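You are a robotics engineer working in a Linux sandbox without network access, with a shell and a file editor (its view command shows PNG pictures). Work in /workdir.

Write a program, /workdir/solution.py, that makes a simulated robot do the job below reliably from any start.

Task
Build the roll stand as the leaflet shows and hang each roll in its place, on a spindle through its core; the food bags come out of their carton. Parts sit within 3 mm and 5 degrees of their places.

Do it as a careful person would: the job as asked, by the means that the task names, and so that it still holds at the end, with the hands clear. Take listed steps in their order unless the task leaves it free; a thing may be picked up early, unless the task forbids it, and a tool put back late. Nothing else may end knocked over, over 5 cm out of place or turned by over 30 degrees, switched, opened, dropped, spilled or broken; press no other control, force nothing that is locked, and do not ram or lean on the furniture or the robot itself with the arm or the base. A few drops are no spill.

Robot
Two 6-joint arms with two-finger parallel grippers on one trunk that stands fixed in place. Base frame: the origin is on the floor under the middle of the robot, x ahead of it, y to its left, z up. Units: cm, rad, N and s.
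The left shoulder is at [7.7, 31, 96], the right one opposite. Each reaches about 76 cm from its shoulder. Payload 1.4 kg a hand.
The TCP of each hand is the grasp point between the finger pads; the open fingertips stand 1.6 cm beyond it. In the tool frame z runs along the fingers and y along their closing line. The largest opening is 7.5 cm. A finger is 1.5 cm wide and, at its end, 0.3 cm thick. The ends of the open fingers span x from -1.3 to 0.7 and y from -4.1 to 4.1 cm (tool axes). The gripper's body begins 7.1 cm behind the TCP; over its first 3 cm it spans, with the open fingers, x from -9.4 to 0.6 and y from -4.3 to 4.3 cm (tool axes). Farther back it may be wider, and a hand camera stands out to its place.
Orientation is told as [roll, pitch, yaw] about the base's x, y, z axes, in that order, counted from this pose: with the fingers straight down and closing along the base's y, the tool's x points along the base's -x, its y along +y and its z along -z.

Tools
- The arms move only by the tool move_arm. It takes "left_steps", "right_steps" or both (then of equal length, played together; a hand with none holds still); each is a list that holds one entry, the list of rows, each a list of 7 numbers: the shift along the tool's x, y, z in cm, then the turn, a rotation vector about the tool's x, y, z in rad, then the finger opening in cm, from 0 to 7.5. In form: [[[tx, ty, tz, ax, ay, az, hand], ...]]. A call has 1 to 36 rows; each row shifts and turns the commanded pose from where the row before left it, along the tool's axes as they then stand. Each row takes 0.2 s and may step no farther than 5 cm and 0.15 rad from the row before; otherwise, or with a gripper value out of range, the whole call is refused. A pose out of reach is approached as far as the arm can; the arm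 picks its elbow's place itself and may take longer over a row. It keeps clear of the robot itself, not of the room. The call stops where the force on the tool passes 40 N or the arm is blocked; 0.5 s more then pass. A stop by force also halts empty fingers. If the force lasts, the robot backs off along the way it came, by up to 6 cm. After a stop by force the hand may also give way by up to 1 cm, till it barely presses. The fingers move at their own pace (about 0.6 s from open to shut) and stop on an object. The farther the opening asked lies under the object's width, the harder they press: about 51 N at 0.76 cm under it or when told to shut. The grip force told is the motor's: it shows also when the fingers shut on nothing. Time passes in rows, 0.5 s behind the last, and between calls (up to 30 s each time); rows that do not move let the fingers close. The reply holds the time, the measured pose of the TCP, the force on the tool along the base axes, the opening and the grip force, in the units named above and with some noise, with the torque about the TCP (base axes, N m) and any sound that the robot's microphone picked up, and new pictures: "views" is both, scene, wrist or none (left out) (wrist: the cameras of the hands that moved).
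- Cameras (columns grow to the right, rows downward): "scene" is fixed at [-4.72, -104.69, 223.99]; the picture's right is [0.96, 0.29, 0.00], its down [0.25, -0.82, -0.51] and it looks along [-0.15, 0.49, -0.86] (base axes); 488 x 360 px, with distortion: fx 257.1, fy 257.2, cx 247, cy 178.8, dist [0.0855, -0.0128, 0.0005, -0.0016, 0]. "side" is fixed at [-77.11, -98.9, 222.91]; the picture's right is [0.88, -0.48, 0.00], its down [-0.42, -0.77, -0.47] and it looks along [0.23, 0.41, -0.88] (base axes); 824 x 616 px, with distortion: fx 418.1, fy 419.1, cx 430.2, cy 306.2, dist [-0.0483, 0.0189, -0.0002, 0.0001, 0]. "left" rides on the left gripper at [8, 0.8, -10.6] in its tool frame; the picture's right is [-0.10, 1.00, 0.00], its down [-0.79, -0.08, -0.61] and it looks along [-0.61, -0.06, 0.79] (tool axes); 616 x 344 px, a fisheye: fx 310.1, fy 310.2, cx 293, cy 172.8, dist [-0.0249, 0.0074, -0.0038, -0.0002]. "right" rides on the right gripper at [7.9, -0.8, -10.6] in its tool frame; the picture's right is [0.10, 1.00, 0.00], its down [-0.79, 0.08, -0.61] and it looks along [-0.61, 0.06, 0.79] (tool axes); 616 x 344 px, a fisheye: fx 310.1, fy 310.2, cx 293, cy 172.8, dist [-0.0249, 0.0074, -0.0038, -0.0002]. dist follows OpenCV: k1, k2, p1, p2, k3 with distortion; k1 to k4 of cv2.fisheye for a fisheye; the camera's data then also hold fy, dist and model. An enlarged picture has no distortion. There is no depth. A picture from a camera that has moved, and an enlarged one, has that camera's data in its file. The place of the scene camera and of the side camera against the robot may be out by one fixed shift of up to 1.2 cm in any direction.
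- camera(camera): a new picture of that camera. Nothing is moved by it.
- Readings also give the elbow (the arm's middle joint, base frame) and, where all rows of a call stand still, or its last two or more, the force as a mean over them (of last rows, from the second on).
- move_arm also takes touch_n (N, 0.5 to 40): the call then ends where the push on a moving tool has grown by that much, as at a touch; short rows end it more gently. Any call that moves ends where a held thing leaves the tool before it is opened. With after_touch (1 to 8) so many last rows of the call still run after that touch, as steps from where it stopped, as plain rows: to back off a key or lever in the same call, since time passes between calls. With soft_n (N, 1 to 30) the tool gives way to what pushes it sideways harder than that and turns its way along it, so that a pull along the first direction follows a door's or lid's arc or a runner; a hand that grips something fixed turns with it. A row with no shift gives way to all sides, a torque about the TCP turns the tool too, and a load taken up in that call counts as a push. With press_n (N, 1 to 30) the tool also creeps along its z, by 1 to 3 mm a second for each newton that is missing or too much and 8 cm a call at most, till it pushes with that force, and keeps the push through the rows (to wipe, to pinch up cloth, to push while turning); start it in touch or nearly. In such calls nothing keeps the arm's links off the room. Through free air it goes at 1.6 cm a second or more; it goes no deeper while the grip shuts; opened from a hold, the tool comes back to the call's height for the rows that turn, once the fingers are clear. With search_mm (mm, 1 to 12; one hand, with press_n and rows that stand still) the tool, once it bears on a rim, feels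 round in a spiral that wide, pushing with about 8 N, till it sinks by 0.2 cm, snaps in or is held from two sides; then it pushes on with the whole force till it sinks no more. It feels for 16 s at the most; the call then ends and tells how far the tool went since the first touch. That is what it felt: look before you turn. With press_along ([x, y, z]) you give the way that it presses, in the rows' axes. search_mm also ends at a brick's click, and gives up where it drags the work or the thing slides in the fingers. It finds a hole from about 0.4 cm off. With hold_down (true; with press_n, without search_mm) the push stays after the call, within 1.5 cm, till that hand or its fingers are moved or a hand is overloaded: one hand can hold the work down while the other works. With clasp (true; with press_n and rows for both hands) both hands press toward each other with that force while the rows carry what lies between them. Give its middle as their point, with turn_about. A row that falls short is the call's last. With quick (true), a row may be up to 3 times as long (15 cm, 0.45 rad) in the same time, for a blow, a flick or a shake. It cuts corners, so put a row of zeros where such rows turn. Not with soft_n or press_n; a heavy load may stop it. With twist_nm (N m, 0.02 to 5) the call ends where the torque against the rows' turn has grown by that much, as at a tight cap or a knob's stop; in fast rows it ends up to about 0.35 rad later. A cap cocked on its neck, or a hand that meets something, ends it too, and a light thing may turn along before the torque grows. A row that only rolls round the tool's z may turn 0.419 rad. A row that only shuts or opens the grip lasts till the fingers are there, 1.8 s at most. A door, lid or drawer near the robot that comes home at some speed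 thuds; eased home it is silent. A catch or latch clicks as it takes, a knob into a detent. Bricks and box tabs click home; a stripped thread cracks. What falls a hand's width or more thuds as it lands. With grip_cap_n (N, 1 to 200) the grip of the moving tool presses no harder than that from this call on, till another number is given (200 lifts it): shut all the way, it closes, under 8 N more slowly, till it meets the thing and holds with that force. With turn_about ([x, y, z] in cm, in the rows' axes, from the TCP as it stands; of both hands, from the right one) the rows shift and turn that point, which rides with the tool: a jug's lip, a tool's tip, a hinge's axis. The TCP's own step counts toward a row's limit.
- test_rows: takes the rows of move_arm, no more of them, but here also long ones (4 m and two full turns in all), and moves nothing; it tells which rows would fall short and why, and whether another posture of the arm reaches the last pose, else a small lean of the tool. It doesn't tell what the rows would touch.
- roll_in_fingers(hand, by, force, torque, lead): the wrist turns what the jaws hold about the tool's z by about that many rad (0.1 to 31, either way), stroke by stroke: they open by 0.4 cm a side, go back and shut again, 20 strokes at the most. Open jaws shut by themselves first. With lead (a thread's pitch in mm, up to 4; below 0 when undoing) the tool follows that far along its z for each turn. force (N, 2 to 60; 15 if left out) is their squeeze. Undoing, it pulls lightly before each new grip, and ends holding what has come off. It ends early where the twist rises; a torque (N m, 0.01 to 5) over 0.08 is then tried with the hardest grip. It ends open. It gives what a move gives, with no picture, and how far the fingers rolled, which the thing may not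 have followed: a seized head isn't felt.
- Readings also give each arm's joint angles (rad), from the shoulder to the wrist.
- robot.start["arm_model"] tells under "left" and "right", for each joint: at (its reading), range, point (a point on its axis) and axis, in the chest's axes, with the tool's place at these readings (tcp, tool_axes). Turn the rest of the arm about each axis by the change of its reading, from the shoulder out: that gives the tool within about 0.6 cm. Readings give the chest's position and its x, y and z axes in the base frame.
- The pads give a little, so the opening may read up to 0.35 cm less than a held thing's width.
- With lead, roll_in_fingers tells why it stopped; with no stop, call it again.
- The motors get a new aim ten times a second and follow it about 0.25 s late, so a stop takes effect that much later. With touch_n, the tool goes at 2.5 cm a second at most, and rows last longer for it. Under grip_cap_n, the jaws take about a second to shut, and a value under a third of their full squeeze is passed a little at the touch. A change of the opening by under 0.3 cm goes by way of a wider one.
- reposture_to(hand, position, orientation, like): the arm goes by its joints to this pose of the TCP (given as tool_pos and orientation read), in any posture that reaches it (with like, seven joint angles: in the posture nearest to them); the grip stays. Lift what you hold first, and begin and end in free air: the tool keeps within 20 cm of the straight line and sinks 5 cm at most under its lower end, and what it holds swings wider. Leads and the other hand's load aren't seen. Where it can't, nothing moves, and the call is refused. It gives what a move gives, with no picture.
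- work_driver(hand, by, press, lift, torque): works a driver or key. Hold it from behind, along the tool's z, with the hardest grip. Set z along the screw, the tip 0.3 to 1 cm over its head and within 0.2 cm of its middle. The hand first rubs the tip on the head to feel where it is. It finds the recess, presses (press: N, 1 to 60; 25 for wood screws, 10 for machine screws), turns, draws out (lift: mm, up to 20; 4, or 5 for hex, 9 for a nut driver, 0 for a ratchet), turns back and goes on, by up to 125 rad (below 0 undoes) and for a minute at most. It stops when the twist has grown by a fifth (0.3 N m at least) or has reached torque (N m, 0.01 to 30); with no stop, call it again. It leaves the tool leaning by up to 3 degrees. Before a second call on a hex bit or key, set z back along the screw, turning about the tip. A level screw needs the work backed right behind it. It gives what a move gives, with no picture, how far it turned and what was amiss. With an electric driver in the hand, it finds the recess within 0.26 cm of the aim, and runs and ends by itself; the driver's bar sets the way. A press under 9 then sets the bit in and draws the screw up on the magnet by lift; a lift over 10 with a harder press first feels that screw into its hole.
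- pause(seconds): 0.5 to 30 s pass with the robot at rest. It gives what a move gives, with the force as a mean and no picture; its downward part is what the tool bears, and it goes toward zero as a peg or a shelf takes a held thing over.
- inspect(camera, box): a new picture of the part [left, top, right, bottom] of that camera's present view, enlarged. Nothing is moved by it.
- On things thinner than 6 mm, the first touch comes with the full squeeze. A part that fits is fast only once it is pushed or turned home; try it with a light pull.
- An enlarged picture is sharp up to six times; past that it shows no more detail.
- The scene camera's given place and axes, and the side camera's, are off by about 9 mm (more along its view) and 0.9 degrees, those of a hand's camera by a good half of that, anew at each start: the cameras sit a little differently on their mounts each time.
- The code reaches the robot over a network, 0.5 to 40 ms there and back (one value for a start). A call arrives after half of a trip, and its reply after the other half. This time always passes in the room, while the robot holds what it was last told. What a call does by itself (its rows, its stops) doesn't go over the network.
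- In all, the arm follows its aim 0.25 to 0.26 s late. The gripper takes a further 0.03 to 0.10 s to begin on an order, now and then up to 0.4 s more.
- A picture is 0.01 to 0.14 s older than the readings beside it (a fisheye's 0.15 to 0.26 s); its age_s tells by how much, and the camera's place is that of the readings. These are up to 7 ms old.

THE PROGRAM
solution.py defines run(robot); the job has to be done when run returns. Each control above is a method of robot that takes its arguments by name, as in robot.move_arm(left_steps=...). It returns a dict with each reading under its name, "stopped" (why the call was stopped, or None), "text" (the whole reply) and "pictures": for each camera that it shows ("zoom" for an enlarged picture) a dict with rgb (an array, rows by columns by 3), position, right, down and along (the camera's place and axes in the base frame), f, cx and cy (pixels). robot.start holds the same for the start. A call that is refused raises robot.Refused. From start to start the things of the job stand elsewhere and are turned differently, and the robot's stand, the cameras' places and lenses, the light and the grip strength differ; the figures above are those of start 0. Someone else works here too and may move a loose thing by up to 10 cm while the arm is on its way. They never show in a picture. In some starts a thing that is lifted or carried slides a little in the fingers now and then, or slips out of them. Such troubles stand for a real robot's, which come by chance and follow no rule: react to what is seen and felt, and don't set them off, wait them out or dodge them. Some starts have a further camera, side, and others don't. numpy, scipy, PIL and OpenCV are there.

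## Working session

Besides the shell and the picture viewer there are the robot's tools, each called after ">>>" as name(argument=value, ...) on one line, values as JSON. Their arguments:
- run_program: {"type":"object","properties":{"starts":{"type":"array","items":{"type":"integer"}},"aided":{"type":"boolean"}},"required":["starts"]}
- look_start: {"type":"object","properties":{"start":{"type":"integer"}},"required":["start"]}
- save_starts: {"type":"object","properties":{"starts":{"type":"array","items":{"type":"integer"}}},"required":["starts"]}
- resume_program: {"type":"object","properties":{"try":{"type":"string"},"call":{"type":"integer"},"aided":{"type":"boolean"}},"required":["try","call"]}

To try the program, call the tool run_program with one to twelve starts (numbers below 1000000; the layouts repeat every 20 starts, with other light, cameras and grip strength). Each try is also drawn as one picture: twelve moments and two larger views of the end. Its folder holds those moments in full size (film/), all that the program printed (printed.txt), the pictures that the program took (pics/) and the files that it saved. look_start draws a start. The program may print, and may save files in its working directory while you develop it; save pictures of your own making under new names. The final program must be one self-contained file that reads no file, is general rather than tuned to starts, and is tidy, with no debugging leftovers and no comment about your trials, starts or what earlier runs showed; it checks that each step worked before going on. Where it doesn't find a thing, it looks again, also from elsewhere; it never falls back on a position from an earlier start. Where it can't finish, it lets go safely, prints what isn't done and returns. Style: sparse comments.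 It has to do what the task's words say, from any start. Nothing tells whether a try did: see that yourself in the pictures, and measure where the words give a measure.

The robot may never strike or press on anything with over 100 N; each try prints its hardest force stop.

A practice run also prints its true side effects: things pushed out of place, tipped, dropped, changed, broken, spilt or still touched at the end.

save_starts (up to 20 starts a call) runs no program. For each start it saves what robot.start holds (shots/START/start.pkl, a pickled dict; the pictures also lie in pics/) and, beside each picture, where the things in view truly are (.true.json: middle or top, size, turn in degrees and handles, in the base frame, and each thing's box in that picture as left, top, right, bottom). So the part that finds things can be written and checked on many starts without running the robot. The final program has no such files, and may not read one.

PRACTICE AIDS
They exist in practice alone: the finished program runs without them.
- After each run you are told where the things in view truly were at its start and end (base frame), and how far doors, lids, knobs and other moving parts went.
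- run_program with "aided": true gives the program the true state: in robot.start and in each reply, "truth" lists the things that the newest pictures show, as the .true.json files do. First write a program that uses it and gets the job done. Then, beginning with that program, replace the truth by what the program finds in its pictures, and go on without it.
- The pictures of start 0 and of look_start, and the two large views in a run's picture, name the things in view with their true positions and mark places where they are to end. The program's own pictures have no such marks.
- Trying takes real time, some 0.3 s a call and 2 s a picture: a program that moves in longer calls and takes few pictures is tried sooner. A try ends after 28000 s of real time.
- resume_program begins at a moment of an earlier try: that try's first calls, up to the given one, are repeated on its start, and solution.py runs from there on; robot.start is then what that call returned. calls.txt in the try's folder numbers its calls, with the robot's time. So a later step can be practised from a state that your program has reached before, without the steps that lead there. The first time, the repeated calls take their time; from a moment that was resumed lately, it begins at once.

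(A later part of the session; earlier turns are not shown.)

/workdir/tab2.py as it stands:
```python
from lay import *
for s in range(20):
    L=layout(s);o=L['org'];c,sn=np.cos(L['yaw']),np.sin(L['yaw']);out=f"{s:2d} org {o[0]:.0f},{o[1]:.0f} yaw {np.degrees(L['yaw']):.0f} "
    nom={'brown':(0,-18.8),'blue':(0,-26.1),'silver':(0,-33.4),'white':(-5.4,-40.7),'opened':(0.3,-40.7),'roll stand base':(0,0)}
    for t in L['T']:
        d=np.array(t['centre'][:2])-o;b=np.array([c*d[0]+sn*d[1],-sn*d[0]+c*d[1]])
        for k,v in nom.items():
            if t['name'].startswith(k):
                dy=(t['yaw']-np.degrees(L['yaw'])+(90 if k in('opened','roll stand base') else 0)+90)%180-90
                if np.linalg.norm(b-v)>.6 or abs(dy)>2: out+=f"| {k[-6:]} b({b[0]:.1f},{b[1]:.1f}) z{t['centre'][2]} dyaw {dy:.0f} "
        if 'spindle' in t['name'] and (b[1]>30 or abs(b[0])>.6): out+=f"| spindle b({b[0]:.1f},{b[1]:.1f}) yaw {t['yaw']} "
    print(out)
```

```bash
cd /workdir && cat src/i_rolls.py; cat z_dev.py z_run.py
```

```text
# ---------------------------------------------------------------- the rolls

SPINS = np.linspace(-1, 1, 21)
IN_CARTON = shift(-5.7, 0, 2.25)
HALF_OUT, DRAWN = shift(-11.6, 0, 2.25), shift(CARTON.low[0] - ROLL_HALF - 1.0, 0, 2.45)
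SPINDLE_GRIPS = grips((-12.3, -6.1), (0.4, 1.15), LEANS[3:], (-0.6, -0.3, 0, 0.3, 0.6), best=(-12.3, 0.6), weights=(0.08, 1.5))
END_GRIP = grips(-12.3, 0.4, 0.7)[0][0]
IN_CORE = spread(0.6, 0.12, 0.06, 0, 0.1, 0.5)


class Berth(Slot):
    """Where a roll hangs on its spindle."""

    def __init__(self, name, x, seat):
        super().__init__(f"{name} roll", name, shift(x, 0, FLOOR + seat + SPINDLE_R - CORE_PLAY) @ ACROSS)
        self.depth = panel_top(x + 1) - seat

    def spun(self):
        """The hanging roll's poses, turned about its axis."""
        return (self.places[:, None] @ turn(X, SPINS)).reshape(-1, 4, 4)


def draw_grips(place, xs):
    """Grips on a roll at this place in the carton that keep the fingers off the carton's mouth."""
    grasps, cost = grips(xs, 0.4, LEANS, best=(xs[-1], 0.45))
    keep = clearance(apply(place @ grasps, finger_skin(4.0)), [Part("carton", CARTON, shift())]) > 1.1
    return grasps[keep], cost[keep]


class Hanger(Builder):
    """Threads the rolls on their spindles and hangs them."""

    def __init__(self, robot):
        super().__init__(robot)
        self.berths = [Berth(*item) for item in zip(ROLLS, SPINDLE_X[::-1], SPINDLE_SEATS[::-1])]
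        self.slots, self.carton = self.slots + self.berths, None

    def vacate(self, slot):
        if slot in self.berths and slot.parts:
            roll, spindle = slot.parts
            spindle.put(spindle.pose, roll)
        super().vacate(slot)

    def rest(self, spindle, roll):
        """Lets the spindle lie on the bottom of the core. Returns how far it is off the roll's middle."""
        x = (inv(roll.pose) @ spindle.pose)[0, 3]
        spindle.put(unspun(roll.pose) @ shift(x, 0, -CORE_PLAY), roll)
        return x

    def forward(self, rod):
        """Turns a held rod's axes so that its x points away from the hand's camera and its z toward the hand."""
        tool = inv(rod.place)
        self.reframe(rod, rod.pose @ turn(X, np.arctan2(tool[1, 2], -tool[2, 2])) @ turn(Z, np.pi * (tool[0, 0] > 0)))

    def show(self, hand, near):
        """Goes to a pose near this one at which each camera sees the other hand's load well."""
        other = self.other(hand)
        poses = along(RANDOM.uniform(-13, 13, (900, 3))) @ near
        q, room = hand.solve(poses)
        merit = -0.02 * apart(near, poses)
        for viewer, viewer_at, holder, holder_at in ((hand, poses, other, other.pose), (other, other.pose, hand, poses)):
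            p = apply(inv(viewer_at @ viewer.camera.place) @ holder_at @ holder.held.place, holder.held.shape.skin[::5])
            free = in_sight(viewer.camera.pose, p.reshape(-1, 3), self.limbs(viewer)).reshape(p.shape[:2])
            merit += np.log((viewer.lens.shows(p, 10) * free * np.minimum(1, 20 / np.linalg.norm(p, axis=2))).mean(1) + 0.03)
        order = np.argsort(-merit + 99 * (room < 0.05))[:80]
        self.go(hand, poses[order[np.argmax(self.gaps(hand, q[order]) > 3)]])

    def line_up(self, roll, grasp, start):
        """Holds the roll where the left hand, with this grip, can run a spindle into it from this far off.

        Returns the spindle's axes in the roll's, and how near to the middle the hands let it get.
        """
        axes, xs = turn(Z, np.pi) @ turn(X, np.linspace(-1.75, 1.75, 11)), np.arange(0, -8.5, -0.1)
        tools = (roll.pose @ axes[:, None] @ shift(xs) @ grasp).reshape(-1, 4, 4)
        fingers = finger_skin(4 * SPINDLE_R)
        free = clearance(apply(tools, fingers), [roll], far=1.0) > 0.2
        free &= clearance(apply(tools, np.vstack([fingers, PALM.skin])), self.right.body, far=2.5) > 2.1
        free = free.reshape(len(axes), -1)
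        axes, stops = axes[free.any(1)], xs[free[free.any(1)].argmax(1)]
        axes, stops = np.tile(axes, (3, 1, 1)), np.maximum(np.r_[stops, stops - 0.4, stops - 2], xs[-1])
        ways = axes[:, None] @ shift(np.linspace(-start - 2, stops, 4).T) @ grasp
        holds = np.tile(inv(roll.place), (len(ways), 1, 1, 1))
        found = len(ways) and self.meeting((self.right, holds), (self.left, ways), 0.8 * stops)
        if not found:
            raise Trouble(f"the hands find no place to thread the {roll.name} roll")
        pose, way = found
        if self.left.held:
            self.go(self.left, pose @ ways[way, 0])
        self.go(self.right, self.carrying(self.right, pose))
        return axes[way], stops[way]

    def run_in(self, roll, spindle, axis, stop):
        """Pushes the held spindle along the core up to the stop, and leaves it there."""
        hand = self.left
        end, rested = raised(roll.pose @ axis @ shift(stop), -0.2), self.right.pose
        while apart(spindle.pose, end, 0) > 1.5:
            share = min(1.0, 9.0 / apart(spindle.pose, end, 0))
            target = self.carrying(hand, nudge(end, (1 - share) * offset(end, spindle.pose) * np.eye(6)[0]))
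            self.slide(hand, target, pace=0.9, free=False)
            if apart(hand.pose, target, 10) > 1.8 or apart(self.right.pose, rested, 10) > 1.4:
                self.slide(hand, self.carrying(hand, roll.pose @ axis @ shift(-27)), pace=1.0, free=False)
                raise Trouble(f"the spindle does not run into the {roll.name} roll")
        self.slide(hand, self.carrying(hand, end), pace=0.4, free=False)
        self.let_go(hand, roll)
        spindle.doubt = IN_CORE
        return self.rest(spindle, roll)

    def thread(self, roll, spindle):
        left, start = self.left, ROLL_HALF + SPINDLE_HALF + 3.0
        self.forward(roll)
        self.forward(spindle)
        axis, stop = self.line_up(roll, inv(spindle.place), start)
        for _ in range(3):
            self.show(left, self.carrying(left, roll.pose @ axis @ shift(8 - start)))
            fit = self.recheck(self.hands, {roll: unsure(roll), spindle: unsure(spindle)})
            if not fit or fit.support([spindle])[0] > 45:
                break
        if not fit:
            raise Trouble(f"the {roll.name} roll or its spindle has shifted in the fingers")
        self.go(left, self.carrying(left, roll.pose @ axis @ shift(-start)))
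        for _ in range(3):
            self.settle(left, self.carrying(left, roll.pose @ axis @ shift(-start)), 0.25, 22)
            if not self.recheck(self.hands, {roll: roll.doubt + 0.1 * unsure(roll)}):
                raise Trouble(f"the {roll.name} roll has shifted in the fingers")
            if np.hypot(*apply(inv(roll.pose) @ spindle.pose, [SPINDLE_HALF, 0, 0])[1:]) < 0.35:
                break
        return self.run_in(roll, spindle, axis, stop)

    def centre(self, roll, spindle):
        """Takes the spindle by the end that stands out, with a slimmer grip, and pushes it on."""
        axis, stop = self.line_up(roll, END_GRIP, abs(self.rest(spindle, roll)) + 3)
        x = self.rest(spindle, roll)
        spindle.put(along(-CORE_PLAY * Z) @ roll.pose @ shift(x) @ axis, roll)
        self.take(self.left, spindle, END_GRIP)
        return self.run_in(roll, spindle, axis, stop)

    def hang(self, hand, berth):
        roll, observer = hand.held, self.other(hand)
        spindle, = self.contents(roll)
        ease = self.ease(hand, roll, self.base.pose @ berth.spun(), inv(roll.place))
        side, spin = divmod(np.argmax(2 * ease - 0.5 * np.tile(abs(SPINS), 2)), len(SPINS))
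        place, clear = berth.places[side], 2 * CORE_PLAY + berth.depth
        self.reframe(roll, roll.pose @ turn(X, -SPINS[spin]))

        def at(x, z):
            return self.carrying(hand, self.base.pose @ place @ shift(x, 0, z))

        self.go(hand, at(0, clear + 2.5))
        x, y, z = grid((6, 10, 12, 13), (-1, 1), (1, 4))
        self.watch(observer, [apply(self.base.pose @ place, np.c_[x, y, z])], span=(18, 28), steep=0.6, avoid=hand.ghost(at(0, 0)))
        self.rest(spindle, roll)
        doubts = {roll: unsure(roll), spindle: IN_CORE, self.base: NUDGED}
        self.align(hand, raised(place, clear + 1.2), 0.4, doubts)
        for _ in range(5):
            off = self.rest(spindle, roll)
            x = np.clip(-off, -0.45, 0.45)
            if offset(self.base.pose @ place, roll.pose)[2] > clear:
                self.settle(hand, at(x, clear + 0.6), 0.15, way=-0.5 * Z)
            else:
                self.settle(hand, at(x, 2 * CORE_PLAY + 0.4), 0.1, 3, way=-0.4 * Z)
            self.slide(hand, at(x, CORE_PLAY), pace=0.5, free=False)
            off += offset(self.base.pose @ place, roll.pose)[0]
            spindle.put(self.base.pose @ place @ shift(off, 0, CORE_PLAY), self.base)
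            shown = self.recheck([hand, observer], {roll: 0.3 * unsure(roll), spindle: IN_PLACE, self.base: 4 * SEEN})
            ends = apply(inv(self.base.pose @ place) @ spindle.pose, [(-GROOVE_Y, 0, 0), (GROOVE_Y, 0, 0)]) - (0, 0, CORE_PLAY)
            seated = shown and np.abs(ends[:, 1:]).max() < 0.55
            if seated and abs(ends[:, 0].mean()) < 0.14:
                break
            if seated:
                self.slide(hand, at(np.clip(ends[:, 0].mean(), -0.45, 0.45), CORE_PLAY), pace=0.4, free=False)
            self.rest(spindle, roll)
            self.slide(hand, raised(hand.pose, CORE_PLAY + 0.5 if seated else clear + 0.5), pace=0.6, free=False)
            if not seated:
                self.align(hand, raised(place, clear + 1.2), 0.3, doubts)
        else:
            self.slide(hand, raised(hand.pose, clear + 1))
            raise Trouble(f"the spindle of the {berth.label} does not settle in its slots")
        self.settle(hand, at(0, 0.4), 0.08, 2, way=-0.4 * Z)
        self.slide(hand, at(0, 0.05), pace=0.3, free=False)
        self.let_go(hand, self.base)
        roll.place = place @ shift(offset(place, roll.place)[0])
        berth.parts = {roll: place, spindle: raised(place, CORE_PLAY)}
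        self.audit(berth, [observer, hand])

    def packed(self, part):
        """Whether a part lies in the carton."""
        return (self.carton in self.things and part.name == "white"
                and clearance(apply(part.pose, part.shape.skin)[None], [self.carton])[0] < -0.4)

    def stow(self, roll):
        roll.holder, roll.place = self.carton, shift(apply(inv(self.carton.pose), roll.pose[:3, 3])[0], *IN_CARTON[1:3, 3])

    def strokes(self, roll, goals):
        """The merit and the grip of each stroke that draws the roll out: by its end at first, then near its middle."""
        if self.way_out(self.carton.pose[None])[0] < 0.4:
            return [NO_WAY]
        here, half_out, drawn = (self.carton.pose @ place[None] for place in (roll.place, HALF_OUT, DRAWN))
        if roll.place[0, 3] < HALF_OUT[0, 3] + 0.6:
            return [self.choose(self.right, roll, draw_grips(roll.place, (-5, -4, -3)), [here, drawn, *goals])]
        return [self.choose(self.right, roll, draw_grips(roll.place, (-9, -8.5)), [here, half_out]),
                self.choose(self.right, roll, draw_grips(HALF_OUT, (-5, -4, -3)), [half_out, drawn, *goals])]

    def obstacles(self, part):
        return [other for other in self.around(part) if other.name not in ("board", "table")]

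    def way_out(self, poses):
        """With the carton at each of these poses, how far the roll stays from other things as it comes out."""
        skin = apply(np.array([DRAWN, raised(DRAWN, 4)]), ROLLS["white"].skin).reshape(-1, 3)
        return clearance(apply(poses, skin), self.obstacles(self.carton), far=1.5)

    def carton_place(self, roll, goals):
        """A free place near by at which the roll can be drawn out."""
        carton = self.carton
        x, y, yaw = RANDOM.uniform((-6, -42, -0.8), (9, -24, 2.0), (4000, 3)).T
        here, places = carton.place, flat_pose(x, y, 0, yaw)
        places = places[clearance(apply(self.board.pose @ places, carton.shape.skin), self.obstacles(carton), far=1.0) > 0.9]
        places = places[self.way_out(self.board.pose @ places) > 0.8]
        ease = self.ease(self.right, roll, (self.board.pose @ places @ DRAWN)[:, None], draw_grips(HALF_OUT, [-4])[0][::3]).max(1)
        ways = [NO_WAY]
        for place in places[np.argsort(apart(here, places, 10) - 60 * ease)][:60:3]:
            carton.place = place
            merit = min(merit for merit, _ in self.strokes(roll, goals))
            carton.place = here
            ways.append((min(merit, self.carton_grip(place)[0]) - 0.02 * apart(here, place, 10), place))
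        return best_of(ways)[1]

    def carton_grip(self, place):
        stages = [self.carton.pose[None], (self.board.pose @ place)[None]]
        return self.choose(self.right, self.carton, usual_grips(self.carton), stages)

    def move_carton(self, place):
        merit, grasp = NO_WAY if place is None else self.carton_grip(place)
        if np.isinf(merit):
            raise Trouble("the carton cannot be moved")
        self.take(self.right, self.carton, grasp)
        self.lift(self.right)
        self.put_down(self.right, place[None])

    def unpack(self, roll, goals):
        """Draws the roll out of its carton, which is first set where there is room for that."""
        hand, carton = self.right, self.carton
        if min(merit for merit, _ in self.strokes(roll, goals)) < 0.5:
            self.move_carton(self.carton_place(roll, goals))
        for _ in range(3):
            (merit, grasp), *more = self.strokes(roll, goals)
            if np.isinf(merit):
                break
            self.take(hand, roll, grasp)
            start, end = hand.pose, carton.pose @ (raised(HALF_OUT, 0.15) @ shift(-0.2) if more else DRAWN)
            self.watch(self.left, ends_of(carton), span=(26, 45), avoid=hand.ghost(self.carrying(hand, end)))
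            self.slide(hand, raised(start, 0.15), self.carrying(hand, end), pace=0.8)
            if not self.recheck(self.hands, {carton: FOUND}) or apart(roll.pose, end, 5) > 1.5:
                self.slide(hand, raised(start, 0.15), pace=0.8)
                self.let_go(hand, carton)
                self.forget(carton)
                raise Trouble("the food bags do not come out of their carton")
            if not more:
                return self.lift(hand)
            self.let_go(hand, carton)
            self.stow(roll)
        raise Trouble("the food bags cannot be reached in their carton")

    def load(self, berth):
        """Brings a roll and a spindle together and hangs them."""
        if not self.named(berth.name):
            raise Trouble(f"the {berth.label} is missing")
        (roll,), goals = self.named(berth.name), [self.base.pose @ berth.spun()]
        if self.right.held is roll and not self.serves(self.right, goals):
            self.put_back(self.right)
        if roll.holder is self.carton:
            self.unpack(roll, goals)
        errands = [(roll, self.plan(roll, usual_grips(roll), goals, [self.right])[1])]
        if not self.contents(roll):
            free = [spindle for spindle in self.named("spindle") if spindle.holder in self.hands] or [
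                spindle for spindle in self.named("spindle") if spindle.holder in (self.board, self.base) and not self.slot_of(spindle)]
            if not free:
                raise Trouble("a spindle is missing")
            _, steps, spindle = best_of([(*self.plan(spindle, SPINDLE_GRIPS, [], [self.left]), spindle) for spindle in free])
            errands.append((spindle, steps))
        for part, steps in sorted(errands, key=lambda errand: -len(errand[1] or ())):
            self.fetch(part, steps)
        if not self.contents(roll):
            self.thread(roll, self.left.held)
        spindle, = self.contents(roll)
        self.forward(roll)
        if self.rest(spindle, roll) > 0.9:
            self.centre(roll, spindle)
        self.hang(self.right, berth)


# ================================================================ development only
import pickle, time, traceback, os
np.set_printoptions(precision=2, suppress=True, linewidth=200)
import warnings; warnings.filterwarnings('ignore')
_T0 = time.time(); _LOG = open("log.txt", "w"); _N = dict(call=0, look=0, t=0.0); _TRUTH = {}
def log(*a):
    _LOG.write(' '.join([f"c{_N['call']}", *map(str, a)]) + '\n'); _LOG.flush()
def _v(v, n=2): return ','.join(f"{round(float(x), n) + 0:g}" for x in v)
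def _fmt(T):
    return f"({_v(T[:3, 3], 1)}|{_v(np.degrees(Rotation.from_matrix(T[:3, :3]).as_euler('xyz')), 0)})"
def _d(d):
    return f"({_v(d[:3])}|{_v(np.degrees(d[3:]), 1)})"
class _Robot:
    def __init__(self, robot): self._r = robot; self.start = robot.start; self.Refused = robot.Refused
    def __getattr__(self, name):
        def f(**kw):
            r = getattr(self._r, name)(**kw); _N['call'] += 1; _N['t'] = r.get('t', _N['t'])
            if 'truth' in r:
                tr = r['truth']; _TRUTH['now'] = tr['things'] if isinstance(tr, dict) else tr
            for k, p in r.get('pictures', {}).items(): _N['pic_' + k] = p
            odd = [l for l in r['text'].split('\n') if not l.startswith(('left_', 'right_', 't:', 'chest', 'left joints', 'right joints')) and l.strip()]
            if name == 'move_arm' and (r['stopped'] or (odd and not r.get('pictures'))): log('   reply', r['stopped'], odd)
            return r
        return f
def _overlay(view, parts, wanted):
    m = outline(view, parts, wanted); im = cv2.resize((255 * np.clip(view.rgb[..., ::-1] / 255, 0, 1) ** 0.7).astype(np.uint8), None, fx=1.5, fy=1.5, interpolation=cv2.INTER_CUBIC)
    if len(m['uv']):
        pl, me = edges_near(view, m, 4, 3); hit = ((np.abs(pl) < 1.3) & (me > 0.06)).any(1)
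        for uv, h in zip(m['uv'], hit):
            cv2.circle(im, tuple(((uv + .5) * 24 - 8).astype(int)), 13, (0, 255, 0) if h else (0, 0, 255), -1, cv2.LINE_AA, 4)
    return im
class _Pick(pickle.Pickler):
    def persistent_id(self, o):
        if isinstance(o, _Robot): return 'robot'
        if isinstance(o, Shape):
            for k, v in _SHAPES.items():
                if v is o: return k
        if isinstance(o, type) and o.__name__ in globals() and globals()[o.__name__] is o and o.__module__ == Part.__module__: return 'class:' + o.__name__
    def reducer_override(self, o):
        if isinstance(o, View): return _blank, (View,), {k: (v.astype(np.uint8) if k == 'rgb' else v) for k, v in {**o.__dict__, 'rgb': o.rgb.clip(0, 255).round()}.items() if k not in ('colours', 'akin')}
        return NotImplemented
_blank = object.__new__
_SHAPES = {**{k: v for k, v in globals().items() if isinstance(v, Shape)}, **{'roll:' + k: v for k, v in ROLLS.items()}, **{f'finger:{k}': v for k, v in FINGERS.items()}}
def dump(name, o):
    with open(name + '.pkl', 'wb') as f: _Pick(f).dump(o)
_fit_init = Fit.__init__
def _fit(self, views, parts, wanted, doubts, *a, **k):
    t = time.time(); _N['look'] += 1; n = _N['look']
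    if KEEP: dump(f"fit{n:03d}", dict(views=views, parts=parts, wanted=wanted, doubts=doubts))
    _fit_init(self, views, parts, wanted, doubts, *a, **k)
    if any(m.name == 'camera' and m.holder is None for m in doubts): _N['look'] -= 1; return
    log(f" fit{n} {time.time() - t:.1f}s", *[f"{c}:{s:.2f}" for c, s in (self.support(wanted, v) for v in views)])
    for m, o in zip(self.movers, self.origins):
        ps = [p for p in wanted if p.rides(m)] if isinstance(m, Part) else []
        sup = ' '.join(f"{c}:{s:.2f}" for c, s in (self.support(ps), self.support(ps, across=True))) if ps else ''
        minor = isinstance(m, Part) and m.doubt is not None and np.allclose(doubts[m], loosened(m, m.doubt))
        log(f"    {'~' if minor else '*'}{m.name} {_d(offset(o, m.place))} sd {_d(np.sqrt(np.diag(self.doubt(m))))} {sup}")
    cv2.imwrite(f"fit{n:03d}.jpg", np.vstack([cv2.resize(i, (924, i.shape[0] * 924 // i.shape[1])) for i in (_overlay(v, parts, wanted) for v in views)]), [cv2.IMWRITE_JPEG_QUALITY, 85])
Fit.__init__ = _fit
KEEP = True
def _trace(cls, *names):
    for name in names:
        def wrap_(f, name=name):
            def g(self, *a, **k):
                def show(x): return x.label if hasattr(x, 'label') else x.name if hasattr(x, 'name') else _fmt(x) if isinstance(x, np.ndarray) and x.shape == (4, 4) else f"{x:.2f}" if isinstance(x, float) else x if isinstance(x, (str, int, bool)) else '.'
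                log(name, *map(show, a), {kk: show(v) for kk, v in k.items()} or '')
                try: r = f(self, *a, **k)
                except Trouble as e:
                    log('  !!', name, e); raise
                if name in ('settle', 'slide', 'go'):
                    h = a[0]; tg = [x for x in a[1:] if isinstance(x, np.ndarray)][-1]
                    log('    ->', r or '', 'off', _d(offset(tg, h.pose) @ block_diag(tg[:3, :3].T, tg[:3, :3].T)), 'F', _v(h.force, 0), 'w', h.width)
                elif name == 'jaws': log('    -> w', a[0].width)
                elif isinstance(r, (float, bool, str, int, np.bool_)): log('    ->', round(r, 2) if isinstance(r, float) else r, *([_fmt(a[0].place)] if name == 'try_place' else []))
                return r
            return g
        if hasattr(cls, name): setattr(cls, name, wrap_(getattr(cls, name)))
_trace(Job,'go','park','calibrate','find_board','watch','slide','settle','jaws','find','scan','try_place','let_go','insert','align','fill','recheck','rise',
       'lift','put_down','put_back','show','line_up','run_in','thread','centre','hang','unpack','move_carton','load','enter','audit','seek','sight','forget')
_KEY=dict(base='stand base',panel='panel',rail='rail',spindle='spindle',carton='carton',silver='silver',brown='brown',blue='blue',white='white')
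def _true_board(T):
    pan=sorted([t['centre'] for t in T if 'panel' in t['name']],key=lambda c:-c[1]);br=[t['centre'] for t in T if 'brown' in t['name']]
    if len(pan)<2 or not br: return None
    d=np.array(pan[0])-br[0];yaw=np.arctan2(-d[0],d[1])
    return flat_pose(*(np.array(pan[0][:2])-42.5*np.array([-np.sin(yaw),np.cos(yaw)])),BOARD_Z,yaw)
def _truth(self,parts,tag='=TRUE'):
    B=_TRUTH.get('board')
    if B is None or 'now' not in _TRUTH: return
    for p in parts:
        if not isinstance(p,Part): continue
        mid=apply(inv(self.board.pose)@p.pose,(p.shape.low+p.shape.high)/2)
        c=[(apply(inv(B),t['centre']),t) for t in _TRUTH['now'] if _KEY.get(p.name,'?') in t['name'] and not (p.name=='white' and 'carton' in t['name'])]
        if c:
            v,t=min(c,key=lambda a:np.linalg.norm(a[0]-mid))
            dy=(np.degrees(heading(inv(self.board.pose)@p.pose))-t['yaw']+np.degrees(heading(B))+45)%90-45
            bad=np.linalg.norm(mid-v)>(1.5 if p.name=='carton' else 0.7) or (abs(dy)>3 and abs(p.pose[2,0])<0.5 and abs(p.pose[2,1])<0.2)
            log(f"    {'WRONG' if bad and tag=='=SEEN' else tag} {p.name} ({_v(v,1)}) tilt {t['tilt']} h {t['foot_top_z'][1]-t['foot_top_z'][0]:.1f} err ({_v(mid-v,1)}|{dy:.1f})")
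def _after(name,fn):
    old=getattr(Job,name)
    def g(self,*a,**k):
        r=old(self,*a,**k);fn(self,r,*a,**k);return r
    setattr(Job,name,g)
def _before(name,fn):
    old=getattr(Job,name)
    def g(self,*a,**k):
        fn(self,*a,**k);return old(self,*a,**k)
    setattr(Job,name,g)
_after('recheck',lambda s,r,hands,doubts,views=None:_truth(s,list(doubts)+[t for t in s.limbs(*s.hands) if t in s.things and t not in doubts],'=SEEN' if r else '=TRUE'))
_after('find',lambda s,r,part,g:(log('FOUND' if r else 'NOTFOUND',part.name,_fmt(part.place)),_truth(s,[part],'=SEEN')))
_before('let_go',lambda s,hand,holder:log('RELEASE',hand.held.name,_d(offset(np.eye(4),inv(holder.pose)@hand.held.pose)),'F',_v(hand.force,0)))
_before('take',lambda s,hand,part,g:log('TAKE',hand.name,part.name,f"x{-g[0,3]*np.sign(g[0,0]):.1f} z{g[2,3]:.1f} l{np.arcsin(-g[0,2]*np.sign(g[0,0])):.1f} s{np.arcsin(g[2,1]):.1f}"))
def _dump(s,what):
    keep,s.recent=s.recent,[];dump(f"step{_N['call']:03d}",dict(cell=s,truth=_TRUTH,n=_N));s.recent=keep;log(what,f"t={_N['t']:.0f}")
_before('step',lambda s:_dump(s,'STEP'))
_before('recover',lambda s,n:_dump(s,f'RECOVER {n}'))
_rel=Job.relocate
def _r(s,part,views,bias):
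    p=part.place;dump(f"reloc{_N['call']:03d}",dict(cell=s,part=part,views=views,truth=_TRUTH));_rel(s,part,views,bias);log('RELOCATE',part.name,_d(offset(p,part.place)))
Job.relocate=_r
_det=Job.detect
def _dd(s,part,views,guesses):
    if s.base is not None and (_N['call']>25 or len(views)>4): dump(f"det{_N['call']:03d}{part.name}",dict(cell=s,part=part,views=views,guesses=guesses,truth=_TRUTH))
    return _det(s,part,views,guesses)
Job.detect=_dd
_print=print
def print(*a):
    log('PRINT',*a)
    if str(a[0]).startswith('Setback'): log(traceback.format_exc())
    _print(_N['call'],*a)
KEEP=False
class _Un(pickle.Unpickler):
    def persistent_load(s,k): return None if k=='robot' else globals()[k[6:]] if k.startswith('class:') else _SHAPES.get(k)
RESUME=None
#RESUME#
_run=run
def run(robot):
    global Job
    r=_Robot(robot)
    if RESUME:
        d=_Un(open(RESUME,'rb')).load();c=d['cell'];c.robot=r;c.recent=[];_TRUTH.update(d['truth']);_N.update(d['n'])
        _J=Job;Job=lambda r:c
    elif 'truth' in robot.start:
        tr=robot.start['truth'];_TRUTH['board']=_true_board(tr['things'] if isinstance(tr,dict) else tr)
    try: _run(r)
    except Exception as e: log(traceback.format_exc());_print('CRASH',_N['call'],repr(e))
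    _print(_N['call'],_N['t'],round(time.time()-_T0))
```

```bash
cd /workdir && cp -r src src_ctx7 && python3 tab2.py && ls runs | tail -12 && ls runs/023_start8 | head -50 && cat dev.py build.sh smoke.py dry.sh lg.py
```

```text
 0 org 56,0 yaw 0 
 1 org 43,6 yaw 3 | silver b(-4.7,-33.4) z76.5 dyaw -1 
 2 org 47,-8 yaw 3 | spindle b(1.0,50.6) yaw 2.0 
 3 org 52,2 yaw 2 
 4 org 43,-1 yaw 2 | white b(-9.0,-48.7) z75.5 dyaw -11 
 5 org 46,2 yaw -1 | d base b(-0.3,2.6) z76.1 dyaw -1 
 6 org 46,8 yaw 0 | white b(-11.0,-52.3) z75.5 dyaw -7 
 7 org 52,-14 yaw 1 | white b(-8.0,-50.3) z75.6 dyaw 1 
 8 org 48,-3 yaw -2 | white b(-2.4,-51.5) z75.6 dyaw -8 
 9 org 35,11 yaw 0 | blue b(7.3,-25.9) z76.5 dyaw 1 
10 org 41,-13 yaw -0 | white b(-14.9,-39.5) z76.7 dyaw 88 | blue b(4.5,-26.5) z76.5 dyaw 10 
11 org 51,11 yaw -2 | white b(-4.8,-51.5) z75.5 dyaw -13 
12 org 46,12 yaw -2 | silver b(7.3,-33.8) z76.5 dyaw -0 
13 org 52,2 yaw 2 | white b(-8.1,-51.9) z75.5 dyaw -7 
14 org 47,-5 yaw -1 | d base b(-3.1,0.7) z76.1 dyaw -1 | silver b(-4.3,-33.3) z76.5 dyaw 1 
15 org 51,-7 yaw 3 | d base b(-3.6,0.9) z76.1 dyaw -89 | spindle b(7.9,51.8) yaw 165.0 
16 org 45,-2 yaw -0 | blue b(-2.9,-30.9) z76.5 dyaw -16 | silver b(-4.1,-51.6) z75.3 dyaw -10 
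17 org 54,0 yaw -0 | white b(1.0,-47.9) z75.5 dyaw 5 | blue b(6.4,-26.4) z76.5 dyaw 0 | silver b(-6.5,-33.1) z76.5 dyaw 6 
18 org 51,3 yaw 3 
19 org 34,-5 yaw -0 | white b(-14.6,-41.3) z76.7 dyaw -86 | silver b(-0.6,-48.1) z75.3 dyaw -5 
021_start0
021_start1
021_start3
021_start4
023_start10
023_start14
023_start16
023_start19
023_start2
023_start5
023_start8
023_start9
calls.txt
det259blue.pkl
det294spindle.pkl
film
film.png
fit001.jpg
fit002.jpg
fit003.jpg
fit004.jpg
fit005.jpg
fit006.jpg
fit007.jpg
fit008.jpg
fit009.jpg
fit010.jpg
fit011.jpg
fit012.jpg
fit013.jpg
fit014.jpg
fit015.jpg
fit016.jpg
fit017.jpg
fit018.jpg
fit019.jpg
fit020.jpg
fit021.jpg
fit022.jpg
fit023.jpg
fit024.jpg
fit025.jpg
fit026.jpg
fit027.jpg
fit028.jpg
fit029.jpg
fit030.jpg
fit031.jpg
fit032.jpg
fit033.jpg
fit034.jpg
fit035.jpg
fit036.jpg
fit037.jpg
fit038.jpg
fit039.jpg
fit040.jpg
fit041.jpg
fit042.jpg
fit043.jpg
fit044.jpg
fit045.jpg
"""offline helpers"""
import glob,pickle,json,time
for f in sorted(glob.glob('/workdir/src/[a-y]_*.py')): exec(compile(open(f).read(),f,'exec'))
from lay import layout
from mont import mont
np.set_printoptions(precision=2,suppress=True,linewidth=170)
def rpy(p,o):
    T=shift(*p);T[:3,:3]=Rotation.from_euler('xyz',o).as_matrix();return T@FINGERS_DOWN
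class H:
    def __init__(s,pose,mount): s.place=pose;s.mount=mount
    @property
    def pose(s): return s.place
def hand_parts(h,w):
    return [Part('f',FINGERS[s],shift(0,s*w/2,0),h) for s in(-1,1)]+[Part('palm',PALM,np.eye(4),h)]
def truth_parts(s):
    L=layout(s);B=flat_pose(*L['org'],BOARD_Z,L['yaw'])
    P=[Part('board',BOARD,B),Part('rack',RACK,B),Part('leaflet',LEAFLET,B),Part('base',BASE,flat_pose(*L['base'],BOARD_Z,L['byaw']))]
    for t in L['T']:
        n=t['name'];c=t['centre'];y=np.radians(t['yaw'])
        if abs(wrap(y-L['yaw']))<0.012:y=L['yaw']
        if 'panel' in n:P.append(Part('panel',PANEL,flat_pose(c[0],c[1],75,y)))
        if 'rail' in n:P.append(Part('rail',RAIL,flat_pose(c[0],c[1],75.5,y)))
        if 'spindle' in n:P.append(Part('spindle',SPINDLE,flat_pose(*c,y)))
        if 'carton' in n:P+= [Part('carton',CARTON,B@shift(0.3,-40.7,0)),Part('flap',FLAP,B@shift(0.3,-40.7,0))]
        for k in ROLLS:
            if n.startswith(k):P.append(Part(k,ROLLS[k],flat_pose(*c,y)))
    return P
def draw(view,parts,wanted=None,sc=2,gamma=0.7):
    m=outline(view,parts,wanted or parts);pl,me=edges_near(view,m,4,3)
    im=cv2.resize((255*(view.rgb[...,::-1]/255)**gamma).astype(np.uint8),None,fx=sc,fy=sc,interpolation=cv2.INTER_CUBIC)
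    hit=((np.abs(pl)<1.3)&(me>0.06)).any(1)
    for uv,h,sd in zip(m['uv'],hit,m['sides']):
        cv2.circle(im,tuple(((uv+.5)*sc*16-8).astype(int)),14,((0,255,0) if sd[0]!=sd[1] else (255,200,0)) if h else (0,0,255),-1,cv2.LINE_AA,4)
    return im
PAL=np.array([(60,160,60),(60,200,240),(20,80,170),(240,140,40),(170,170,170),(0,0,0),(255,0,255)],np.float32)
def classes(view): return (view.colours@PAL[:6]).astype(np.uint8)
def bgr(view,g=0.7): return (255*(view.rgb[...,::-1]/255)**g).astype(np.uint8)
class R: pass
_SH={**{k:v for k,v in list(globals().items()) if isinstance(v,Shape)},**{'roll:'+k:v for k,v in ROLLS.items()},**{f'finger:{k}':v for k,v in FINGERS.items()}}
class _Un(pickle.Unpickler):
    def persistent_load(s,k): return None if k=='robot' else globals()[k[6:]] if k.startswith('class:') else _SH.get(k)
def revive(v):
    rgb=v.rgb;cam,bl=v.camera,v.blockers;pic=dict(rgb=rgb,f=v.focal[0],fy=v.focal[1],cx=v.centre[0]+.5,cy=v.centre[1]+.5)
    if v.dist is not None: pic.update(dist=v.dist,model='fisheye')
    G=cv2.GaussianBlur;cv2.GaussianBlur=lambda a,*k:a
    try: v.__init__(pic,cam,np.ones(3,np.float32))
    finally: cv2.GaussianBlur=G
    v.blockers=bl
def load(p):
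    d=_Un(open(p,'rb')).load()
    for v in d.get('views',[]): revive(v)
    return d
#!/bin/bash
# build.sh [dev-suffix]  -> solution.py
cd /workdir; cat src/[a-y]_*.py $@ > solution.py; python3 -c "import ast;ast.parse(open('solution.py').read())" && wc -l solution.py
"""runs solution.py against a robot that always answers with the start's readings, for a few calls"""
import pickle,runpy,os,sys
os.makedirs('/tmp/smoke',exist_ok=True);os.chdir('/tmp/smoke')
class Robot:
    class Refused(Exception): pass
    start=pickle.load(open('/workdir/shots/0/start.pkl','rb'));n=0
    def __getattr__(s,name):
        def f(**k):
            Robot.n+=1
            if Robot.n>7: raise SystemExit('smoke ok')
            r=dict(s.start);r['stopped']=None;r['text']='';r['pictures']={**r['pictures'],'zoom':r['pictures']['left']};return r
        return f
runpy.run_path('/workdir/solution.py')['run'](Robot())
#!/bin/bash
a=("$@"); [ $# = 0 ] && a=($(seq 0 19)); n=$(( (${#a[@]}+1)/2 ))
(OMP_NUM_THREADS=1 python3 t_job.py ${a[@]:0:$n} > v/o1.txt 2>&1 & OMP_NUM_THREADS=1 python3 t_job.py ${a[@]:$n} > v/o2.txt 2>&1; wait); cat v/o1.txt v/o2.txt | sed 's/-0.0/0/g; s/l0\./l./g; s/ off0.0//g; s/ off0 / /g'
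"""lg.py run_glob level [from_call [to_call]]: level 0 = steps, 1 = +fits/moves summary, 2 = +main movers, 3 = all"""
import sys,glob,re
a=sys.argv;lv=int(a[2]);lo=int(a[3]) if len(a)>3 else 0;hi=int(a[4]) if len(a)>4 else 9999
for f in sorted(glob.glob(f'runs/{a[1]}/log.txt')):
    print('==',f);out=[];c=0;last=9;lw="";pw=''
    for l in open(f):
        l=l.rstrip();m=re.match(r'c(\d+) (.*)',l)
        if not m: continue
        c=int(m[1]);t=m[2]
        if not lo<=c<=hi: continue
        w=t.split()[0] if t.split() else ''
        if w=='Traceback' or (w=='!!' and pw=='!!'): continue
        pw=w
        k=3 if w.startswith('~') or w in('recheck','sight','try_place') else 2 if w.startswith(('*','=TRUE','=SEEN')) or w in('settle','jaws','rise') else 1 if re.match(r'fit\d',w) or w in('slide','go','watch','align','park','calibrate','let_go','scan','lift','show','seek','RELEASE','enter','audit','insert','fill','load','line_up','run_in','find','!!') else None if w=='->' else 0
        if k is None:
            if last<=lv and out and not (lw=='settle'): out[-1]+=' '+t.strip()
            continue
        last,lw=k,w
        if w=='slide': t=re.sub(r'(\([^()]*\) )+(\([^()]*\) )',r'..\2',t)
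        t=re.sub(r"\{[^}]*\}|( \.)+(?= |$)| sd \([^)]*\)" if lv<3 else r"\{[^}]*\}",'',t)
        if k<=lv: out.append(f'{c} {t.strip()}'[:200])
    print('\n'.join(out))
```

```bash
cd /workdir && cat t_job.py t_reach.py lay.py; du -sh runs; df -h . | tail -1
```

```text
"""dry run: ideal robot, no vision"""
from t_reach import *
import traceback
class Dry(Job):
    quiet=True
    def send(s,hand,poses,**k):
        hand.command=poses[-1];s.rows+=len(poses);s.calls+=1
        hand.reading=poses[-1];hand.q=hand.chain.solve(hand.reading)[0]
        hand.width=max(hand.opening,s.gw.get(hand,0)) if hand.opening>0 or hand.held else s.want
        if hand.held: hand.width=hand.girth
        for f,side in zip(hand.fingers,(-1,1)): f.place=shift(y=side*hand.width/2)
        hand.place=hand.pose_at(hand.q);hand.arm=hand.arm_at(hand.q);hand.drag*=0
    def follow(s,hand,path,pace,free=True,**k):
        r=hand.rows(path,pace);r[-1]=hand.chain.pose(path[-1]);s.send(hand,r)
    def take(s,hand,part,grasp):
        s.want=float(girth(part,grasp));s.o.append(f"{hand.name[0].upper()}:{part.name[:2]}{gs2(grasp)}");super().take(hand,part,grasp)
    def recheck(s,*a):
        s.looks+=1
        class F:
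            def support(s,*a,**k): return 99,1.
        return F()
    def shoot(s,*a): return None
    def look(s,*a,**k): s.looks+=1
    def enter(s,hand,seat,place,doubts):
        s.slide(hand,s.carrying(hand,s.base.pose@place));return True
    def run_in(s,*a):
        r=super().run_in(*a);s.o.append(f'off{r:.1f}');return r
    def put_down(s,h,p): s.o.append(f"put{p[0,:2,3].round()},{np.degrees(heading(p[0])):.0f}");super().put_down(h,p)
if __name__=='__main__':
  for n in map(int,sys.argv[1:]) if sys.argv[1:] else range(20):
    c=cell(n,Dry);c.o=[];c.gw={};c.rows=c.calls=c.looks=0;c.carton=c.named('carton')[0];
    for x in c.things[8:]: x.doubt=SEEN
    t=time.time()
    try:
        for _ in range(14):
            if not c.step(): break
    except Exception as e: c.o.append('\n   !! '+repr(e)+' '+' '.join(f.name+':'+str(f.lineno) for f in traceback.extract_tb(e.__traceback__)[1:]))
    print(n,' '.join(c.o),f'| rows {c.rows} calls {c.calls} looks {c.looks} {time.time()-t:.0f}s',flush=True)
from dev import *
import sys
def cell(s,cls=None):
    r=R();r.start=pickle.load(open(f'shots/{s}/start.pkl','rb'));c=(cls or Worker)(r);L=layout(s)
    c.board.place=flat_pose(*L['org'],BOARD_Z,L['yaw']);c.things=racked(c.board)
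    by=L['byaw'];by=by-np.pi if by>np.pi/4 else by
    c.base=Part('base',BASE,None);c.base.put(flat_pose(*L['base'],BOARD_Z,by),c.board);c.things.append(c.base)
    carton=laid_out(c.board)[1];c.things.append(carton)
    for t in L['T']:
        n=t['name'];y=np.radians(t['yaw'])
        for k in ROLLS:
            if n.startswith(k) and not c.named(k):
                p=Part(k,ROLLS[k],None);p.put(flat_pose(*t['centre'],y),c.board);c.things.append(p)
                if k=='white' and np.linalg.norm(p.place[:2,3]-(-5.4,-40.7))<1.5: p.holder,p.place=carton,shift(-5.7,0,2.25)
        if 'spindle' in n and t['centre'][2]<75: c.named('spindle')[2].put(flat_pose(*t['centre'],y),c.board)
    if not c.named('white'): c.things.append(Part('white',ROLLS['white'],shift(-5.7,0,2.25),carton))
    return c
def gs2(g): return f"({-g[0,3]*np.sign(g[0,0]):.0f} l{np.arcsin(-g[0,2]*np.sign(g[0,0])):.1f}{"H" if abs(g[2,1])>0.9 else ""})"
def gs(g): 
    return f"({g[0,3]:.1f},{g[1,3]:.1f},{g[2,3]:.1f} l{np.arcsin(-g[0,2]*np.sign(g[0,0])):.1f}{'F' if g[0,0]>0 else ''})"
if __name__=='__main__':
  for s in map(int,sys.argv[1:]) if sys.argv[1:] else range(20):
    c=cell(s,Builder);t=time.time();o=f"{s:2d} {c.base.pose[:2,3].round()} ";B=c.base.pose
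    for seat,p in zip(c.grooves+c.notches[::-1],c.named('panel')+c.named('rail')):
        goal=[B@seat.places];m,g=c.choose(c.left,p,usual_grips(p),[p.pose[None]]+goal)
        o+=f" | {seat.label[:5]} {m:.1f}"
        if m<0.3:
            try:
                a,b,P=c.plan_hand_over(c.left,p,usual_grips(p),goal);o+=f" HO {gs(a)}{gs(b)} m{c.choose(c.right,p,(b[None],np.zeros(1)),goal)[0]:.1f} at {P[:3,3].round()}"
            except Trouble as e: o+=' '+str(e)
        p.put(B@seat.places[0],c.base)
    print(o,f'{time.time()-t:.0f}s',flush=True)
import json,numpy as np
def things(s):
    seen={}
    for c in ['side','scene','left','right']:
        for t in json.load(open(f'/workdir/shots/{s}/pics/000_{c}.true.json'))['things']: seen[(t['name'],tuple(t['centre']))]=t
    return list(seen.values())
def layout(s):
    T=things(s)
    pan=sorted([t['centre'] for t in T if 'panel' in t['name']],key=lambda c:-c[1])
    br=[t['centre'] for t in T if 'brown' in t['name']][0]
    d=np.array(pan[0])-br;yaw=np.arctan2(-d[0],d[1])
    c,sn=np.cos(yaw),np.sin(yaw)
    org=np.array(pan[0][:2])-42.5*np.array([-sn,c])
    b=[t for t in T if 'stand base' in t['name']][0]
    byaw=np.radians((b['yaw']+90+90)%180-90)
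    if np.hypot(*(np.array(b['centre'][:2])-org))<0.5: byaw=yaw
    return dict(org=org,yaw=yaw,base=np.array(b['centre'][:2]),byaw=byaw,T=T)
2.4G	runs
/dev/vda        252G  3.9G   78G   5% /
```

```bash
cd /workdir && python3 lg.py 023_start8 1 0 30 | cut -c1-170; ls runs/023_start8/pics | head -30 | tr '\n' ' '; cat mont.py
```

```text
== runs/023_start8/log.txt
0 find_board
1 watch left
1 go left (30.1,-2.9,102.9|-149,0,175) ->  off (0.04,0.06,0.15|0,-0.2,-0.1) F 0,0,1 w 5.97
3 calibrate left
5 fit1 0.3s 134:0.98 83:0.91 83:0.94
5 fit2 0.5s 516:0.99
6 watch right
6 go right (34.7,-12.7,98.1|158,-12,169) ->  off (0.01,0.08,-0.11|0,-0.1,0.2) F -7,-1,-3 w 6.05
8 calibrate right
10 fit3 0.3s 118:0.98 82:0.90 81:1.00
10 fit4 0.8s 511:0.94
10 find base
10 FOUND base (0.1,-0.1,0|0,0,0)
10 find carton
10 FOUND carton (0.4,-40.7,0|0,0,1)
10 find silver
10 FOUND silver (0.1,-33.6,1.7|0,0,0)
10 find brown
10 FOUND brown (0,-18.9,2.2|0,0,0)
10 find blue
10 FOUND blue (0,-26.2,1.9|0,0,0)
10 find white
10 scan
11 watch right
11 go right (48.9,-48,94.4|-159,-17,-105) ->  off (-0.22,0.12,-0.08|0.3,0.2,-0.3) F 0,0,0 w 7.51
13 fit5 0.2s 266:0.98
13 FOUND white (-4.2,-47.2,0.8|0,0,0)
13 WRONG white (-2.4,-51.5,0.9) tilt 90 h 4.1 err (-1.9,4.3,-0.1|8.4)
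13 STEP t=38
13 fill right panel left panel
13 TAKE left panel x-4.7 z5.4 l0.7 s0.0
14 go left (43.2,36.1,86.9|-180,40,179) ->  off (-0.14,-0.15,-0.17|-0.2,0.2,-0.3) F 5,2,-2 w 7.53
16 seek left panel
17 fit6 0.6s 713:0.97
19 slide left (43.2,36.1,80.5|180,40,179) ->  off (-0.07,-0.03,0.03|-0.2,0,0.1) F 0,0,1 w 2.01
22 lift left
22 slide left (43.1,36.1,84.3|-180,40,178) ->  off (-0.88,-0.07,-0.86|-0.1,2,0.1) F 0,0,-3 w 0.97
23 insert left right panel
23 go left (42.1,-13.9,85.8|180,40,179) ->  off (-0.43,-0.36,-0.26|-0.5,0.9,-0.5) F -2,4,-1 w 0.97
24 watch right
24 go right (53.8,-26.8,87.6|-180,15,-136) ->  off (0.15,0.01,0.15|-0.2,-0.4,0.2) F -8,-2,-1 w 7.51
25 align left (0.5,-11.2,5.3|0,-2,0) 0.50
28 fit7 1.3s 552:0.91 555:0.95
28 align left (0.5,-11.2,3.8|0,-2,0) 0.20
000_left.json 000_left.png 000_right.json 000_right.png 000_scene.json 000_scene.png 000_side.json 000_side.png 004_left.json 004_left.png 006_zoom.json 006_zoom.png 007_zoom.json 007_zoom.png 011_right.json 011_right.png 012_zoom.json 012_zoom.png 013_zoom.json 013_zoom.png 017_right.json 017_right.png 024_left.json 024_left.png 038_left.json 038_left.png 038_right.json 038_right.png 044_left.json 044_left.png import sys,cv2,numpy as np
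def mont(paths,cols,out,scale=1.0,labels=None):
    ims=[cv2.imread(p) if isinstance(p,str) else p for p in paths]
    ims=[cv2.resize(i,None,fx=scale,fy=scale,interpolation=cv2.INTER_CUBIC if scale>1 else cv2.INTER_AREA) for i in ims]
    h=max(i.shape[0] for i in ims);w=max(i.shape[1] for i in ims)
    rows=(len(ims)+cols-1)//cols
    M=np.zeros((rows*h,cols*w,3),np.uint8)
    for k,i in enumerate(ims):
        r,c=divmod(k,cols);M[r*h:r*h+i.shape[0],c*w:c*w+i.shape[1]]=i
        lab=labels[k] if labels else (paths[k].split('/')[-1] if isinstance(paths[k],str) else str(k))
        cv2.putText(M,lab,(c*w+4,r*h+14),cv2.FONT_HERSHEY_SIMPLEX,0.45,(0,255,255),1)
    cv2.imwrite(out,M)
if __name__=='__main__':
    mont(sys.argv[4:],int(sys.argv[2]),sys.argv[1],float(sys.argv[3]))
```

```bash
cd /workdir && python3 mont.py v/a.png 2 1.0 runs/023_start8/pics/011_right.png runs/023_start8/pics/017_right.png runs/023_start8/pics/000_scene.png runs/023_start8/pics/000_right.png
```

```text
(no output)
```

View /workdir/v/a.png

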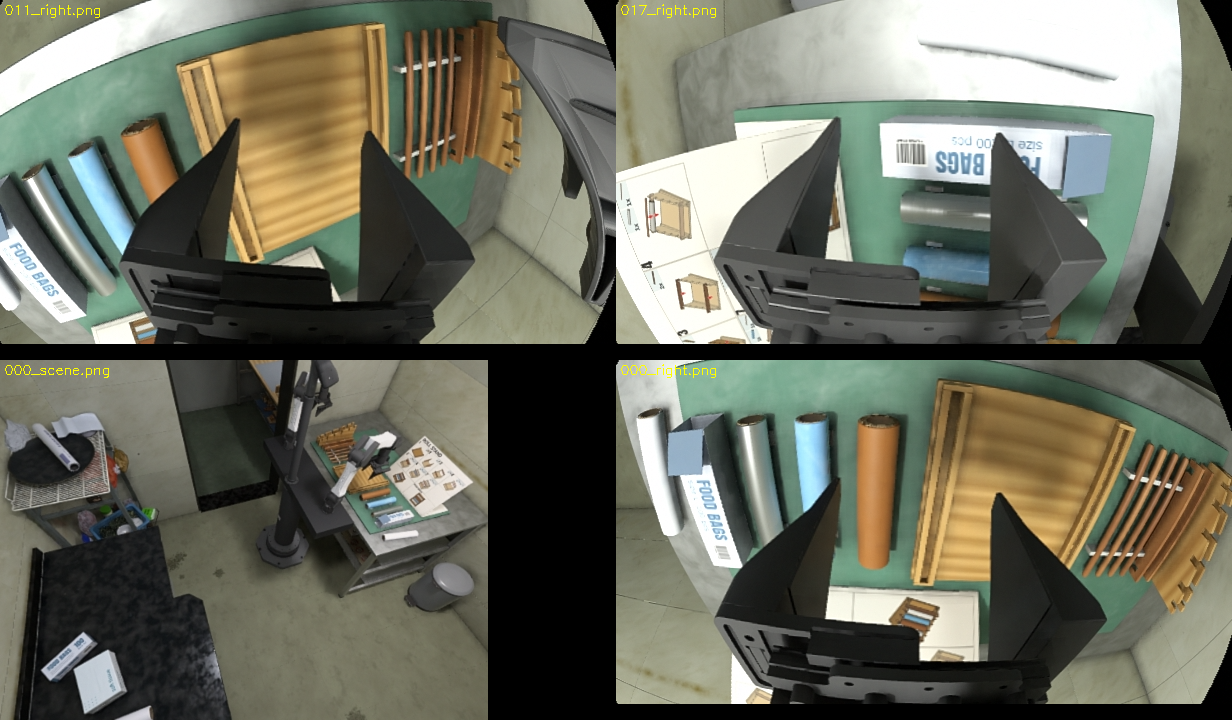

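```bash
cd /workdir && python3 lg.py 023_start10 1 | grep -A7 -E "^[0-9]+ show" | grep -E "show|fit|WRONG" | cut -c1-120 | head -30
```

```text
173 show left (30.5,4.8,100|175,34,82)
175 fit40 1.6s 594:0.83 516:0.94
178 fit41 1.3s 594:0.87 458:0.90
236 show left (39.6,7.6,92.6|159,33,86)
238 fit48 1.2s 493:0.86 550:0.95
242 fit49 1.2s 685:0.89 457:0.94
302 show left (30.9,11,98.7|174,34,96)
304 fit56 1.1s 619:0.86 474:0.91
309 fit57 1.4s 656:0.90 378:0.90
368 show left (44.2,2.1,92.7|149,30,58)
370 fit64 1.6s 548:0.88 627:0.89
374 fit65 1.8s 548:0.86 608:0.89
```

```bash
cd /workdir && python3 mont.py v/a.png 2 0.85 runs/023_start10/fit040.jpg runs/023_start10/fit041.jpg
```

```text
(no output)
```

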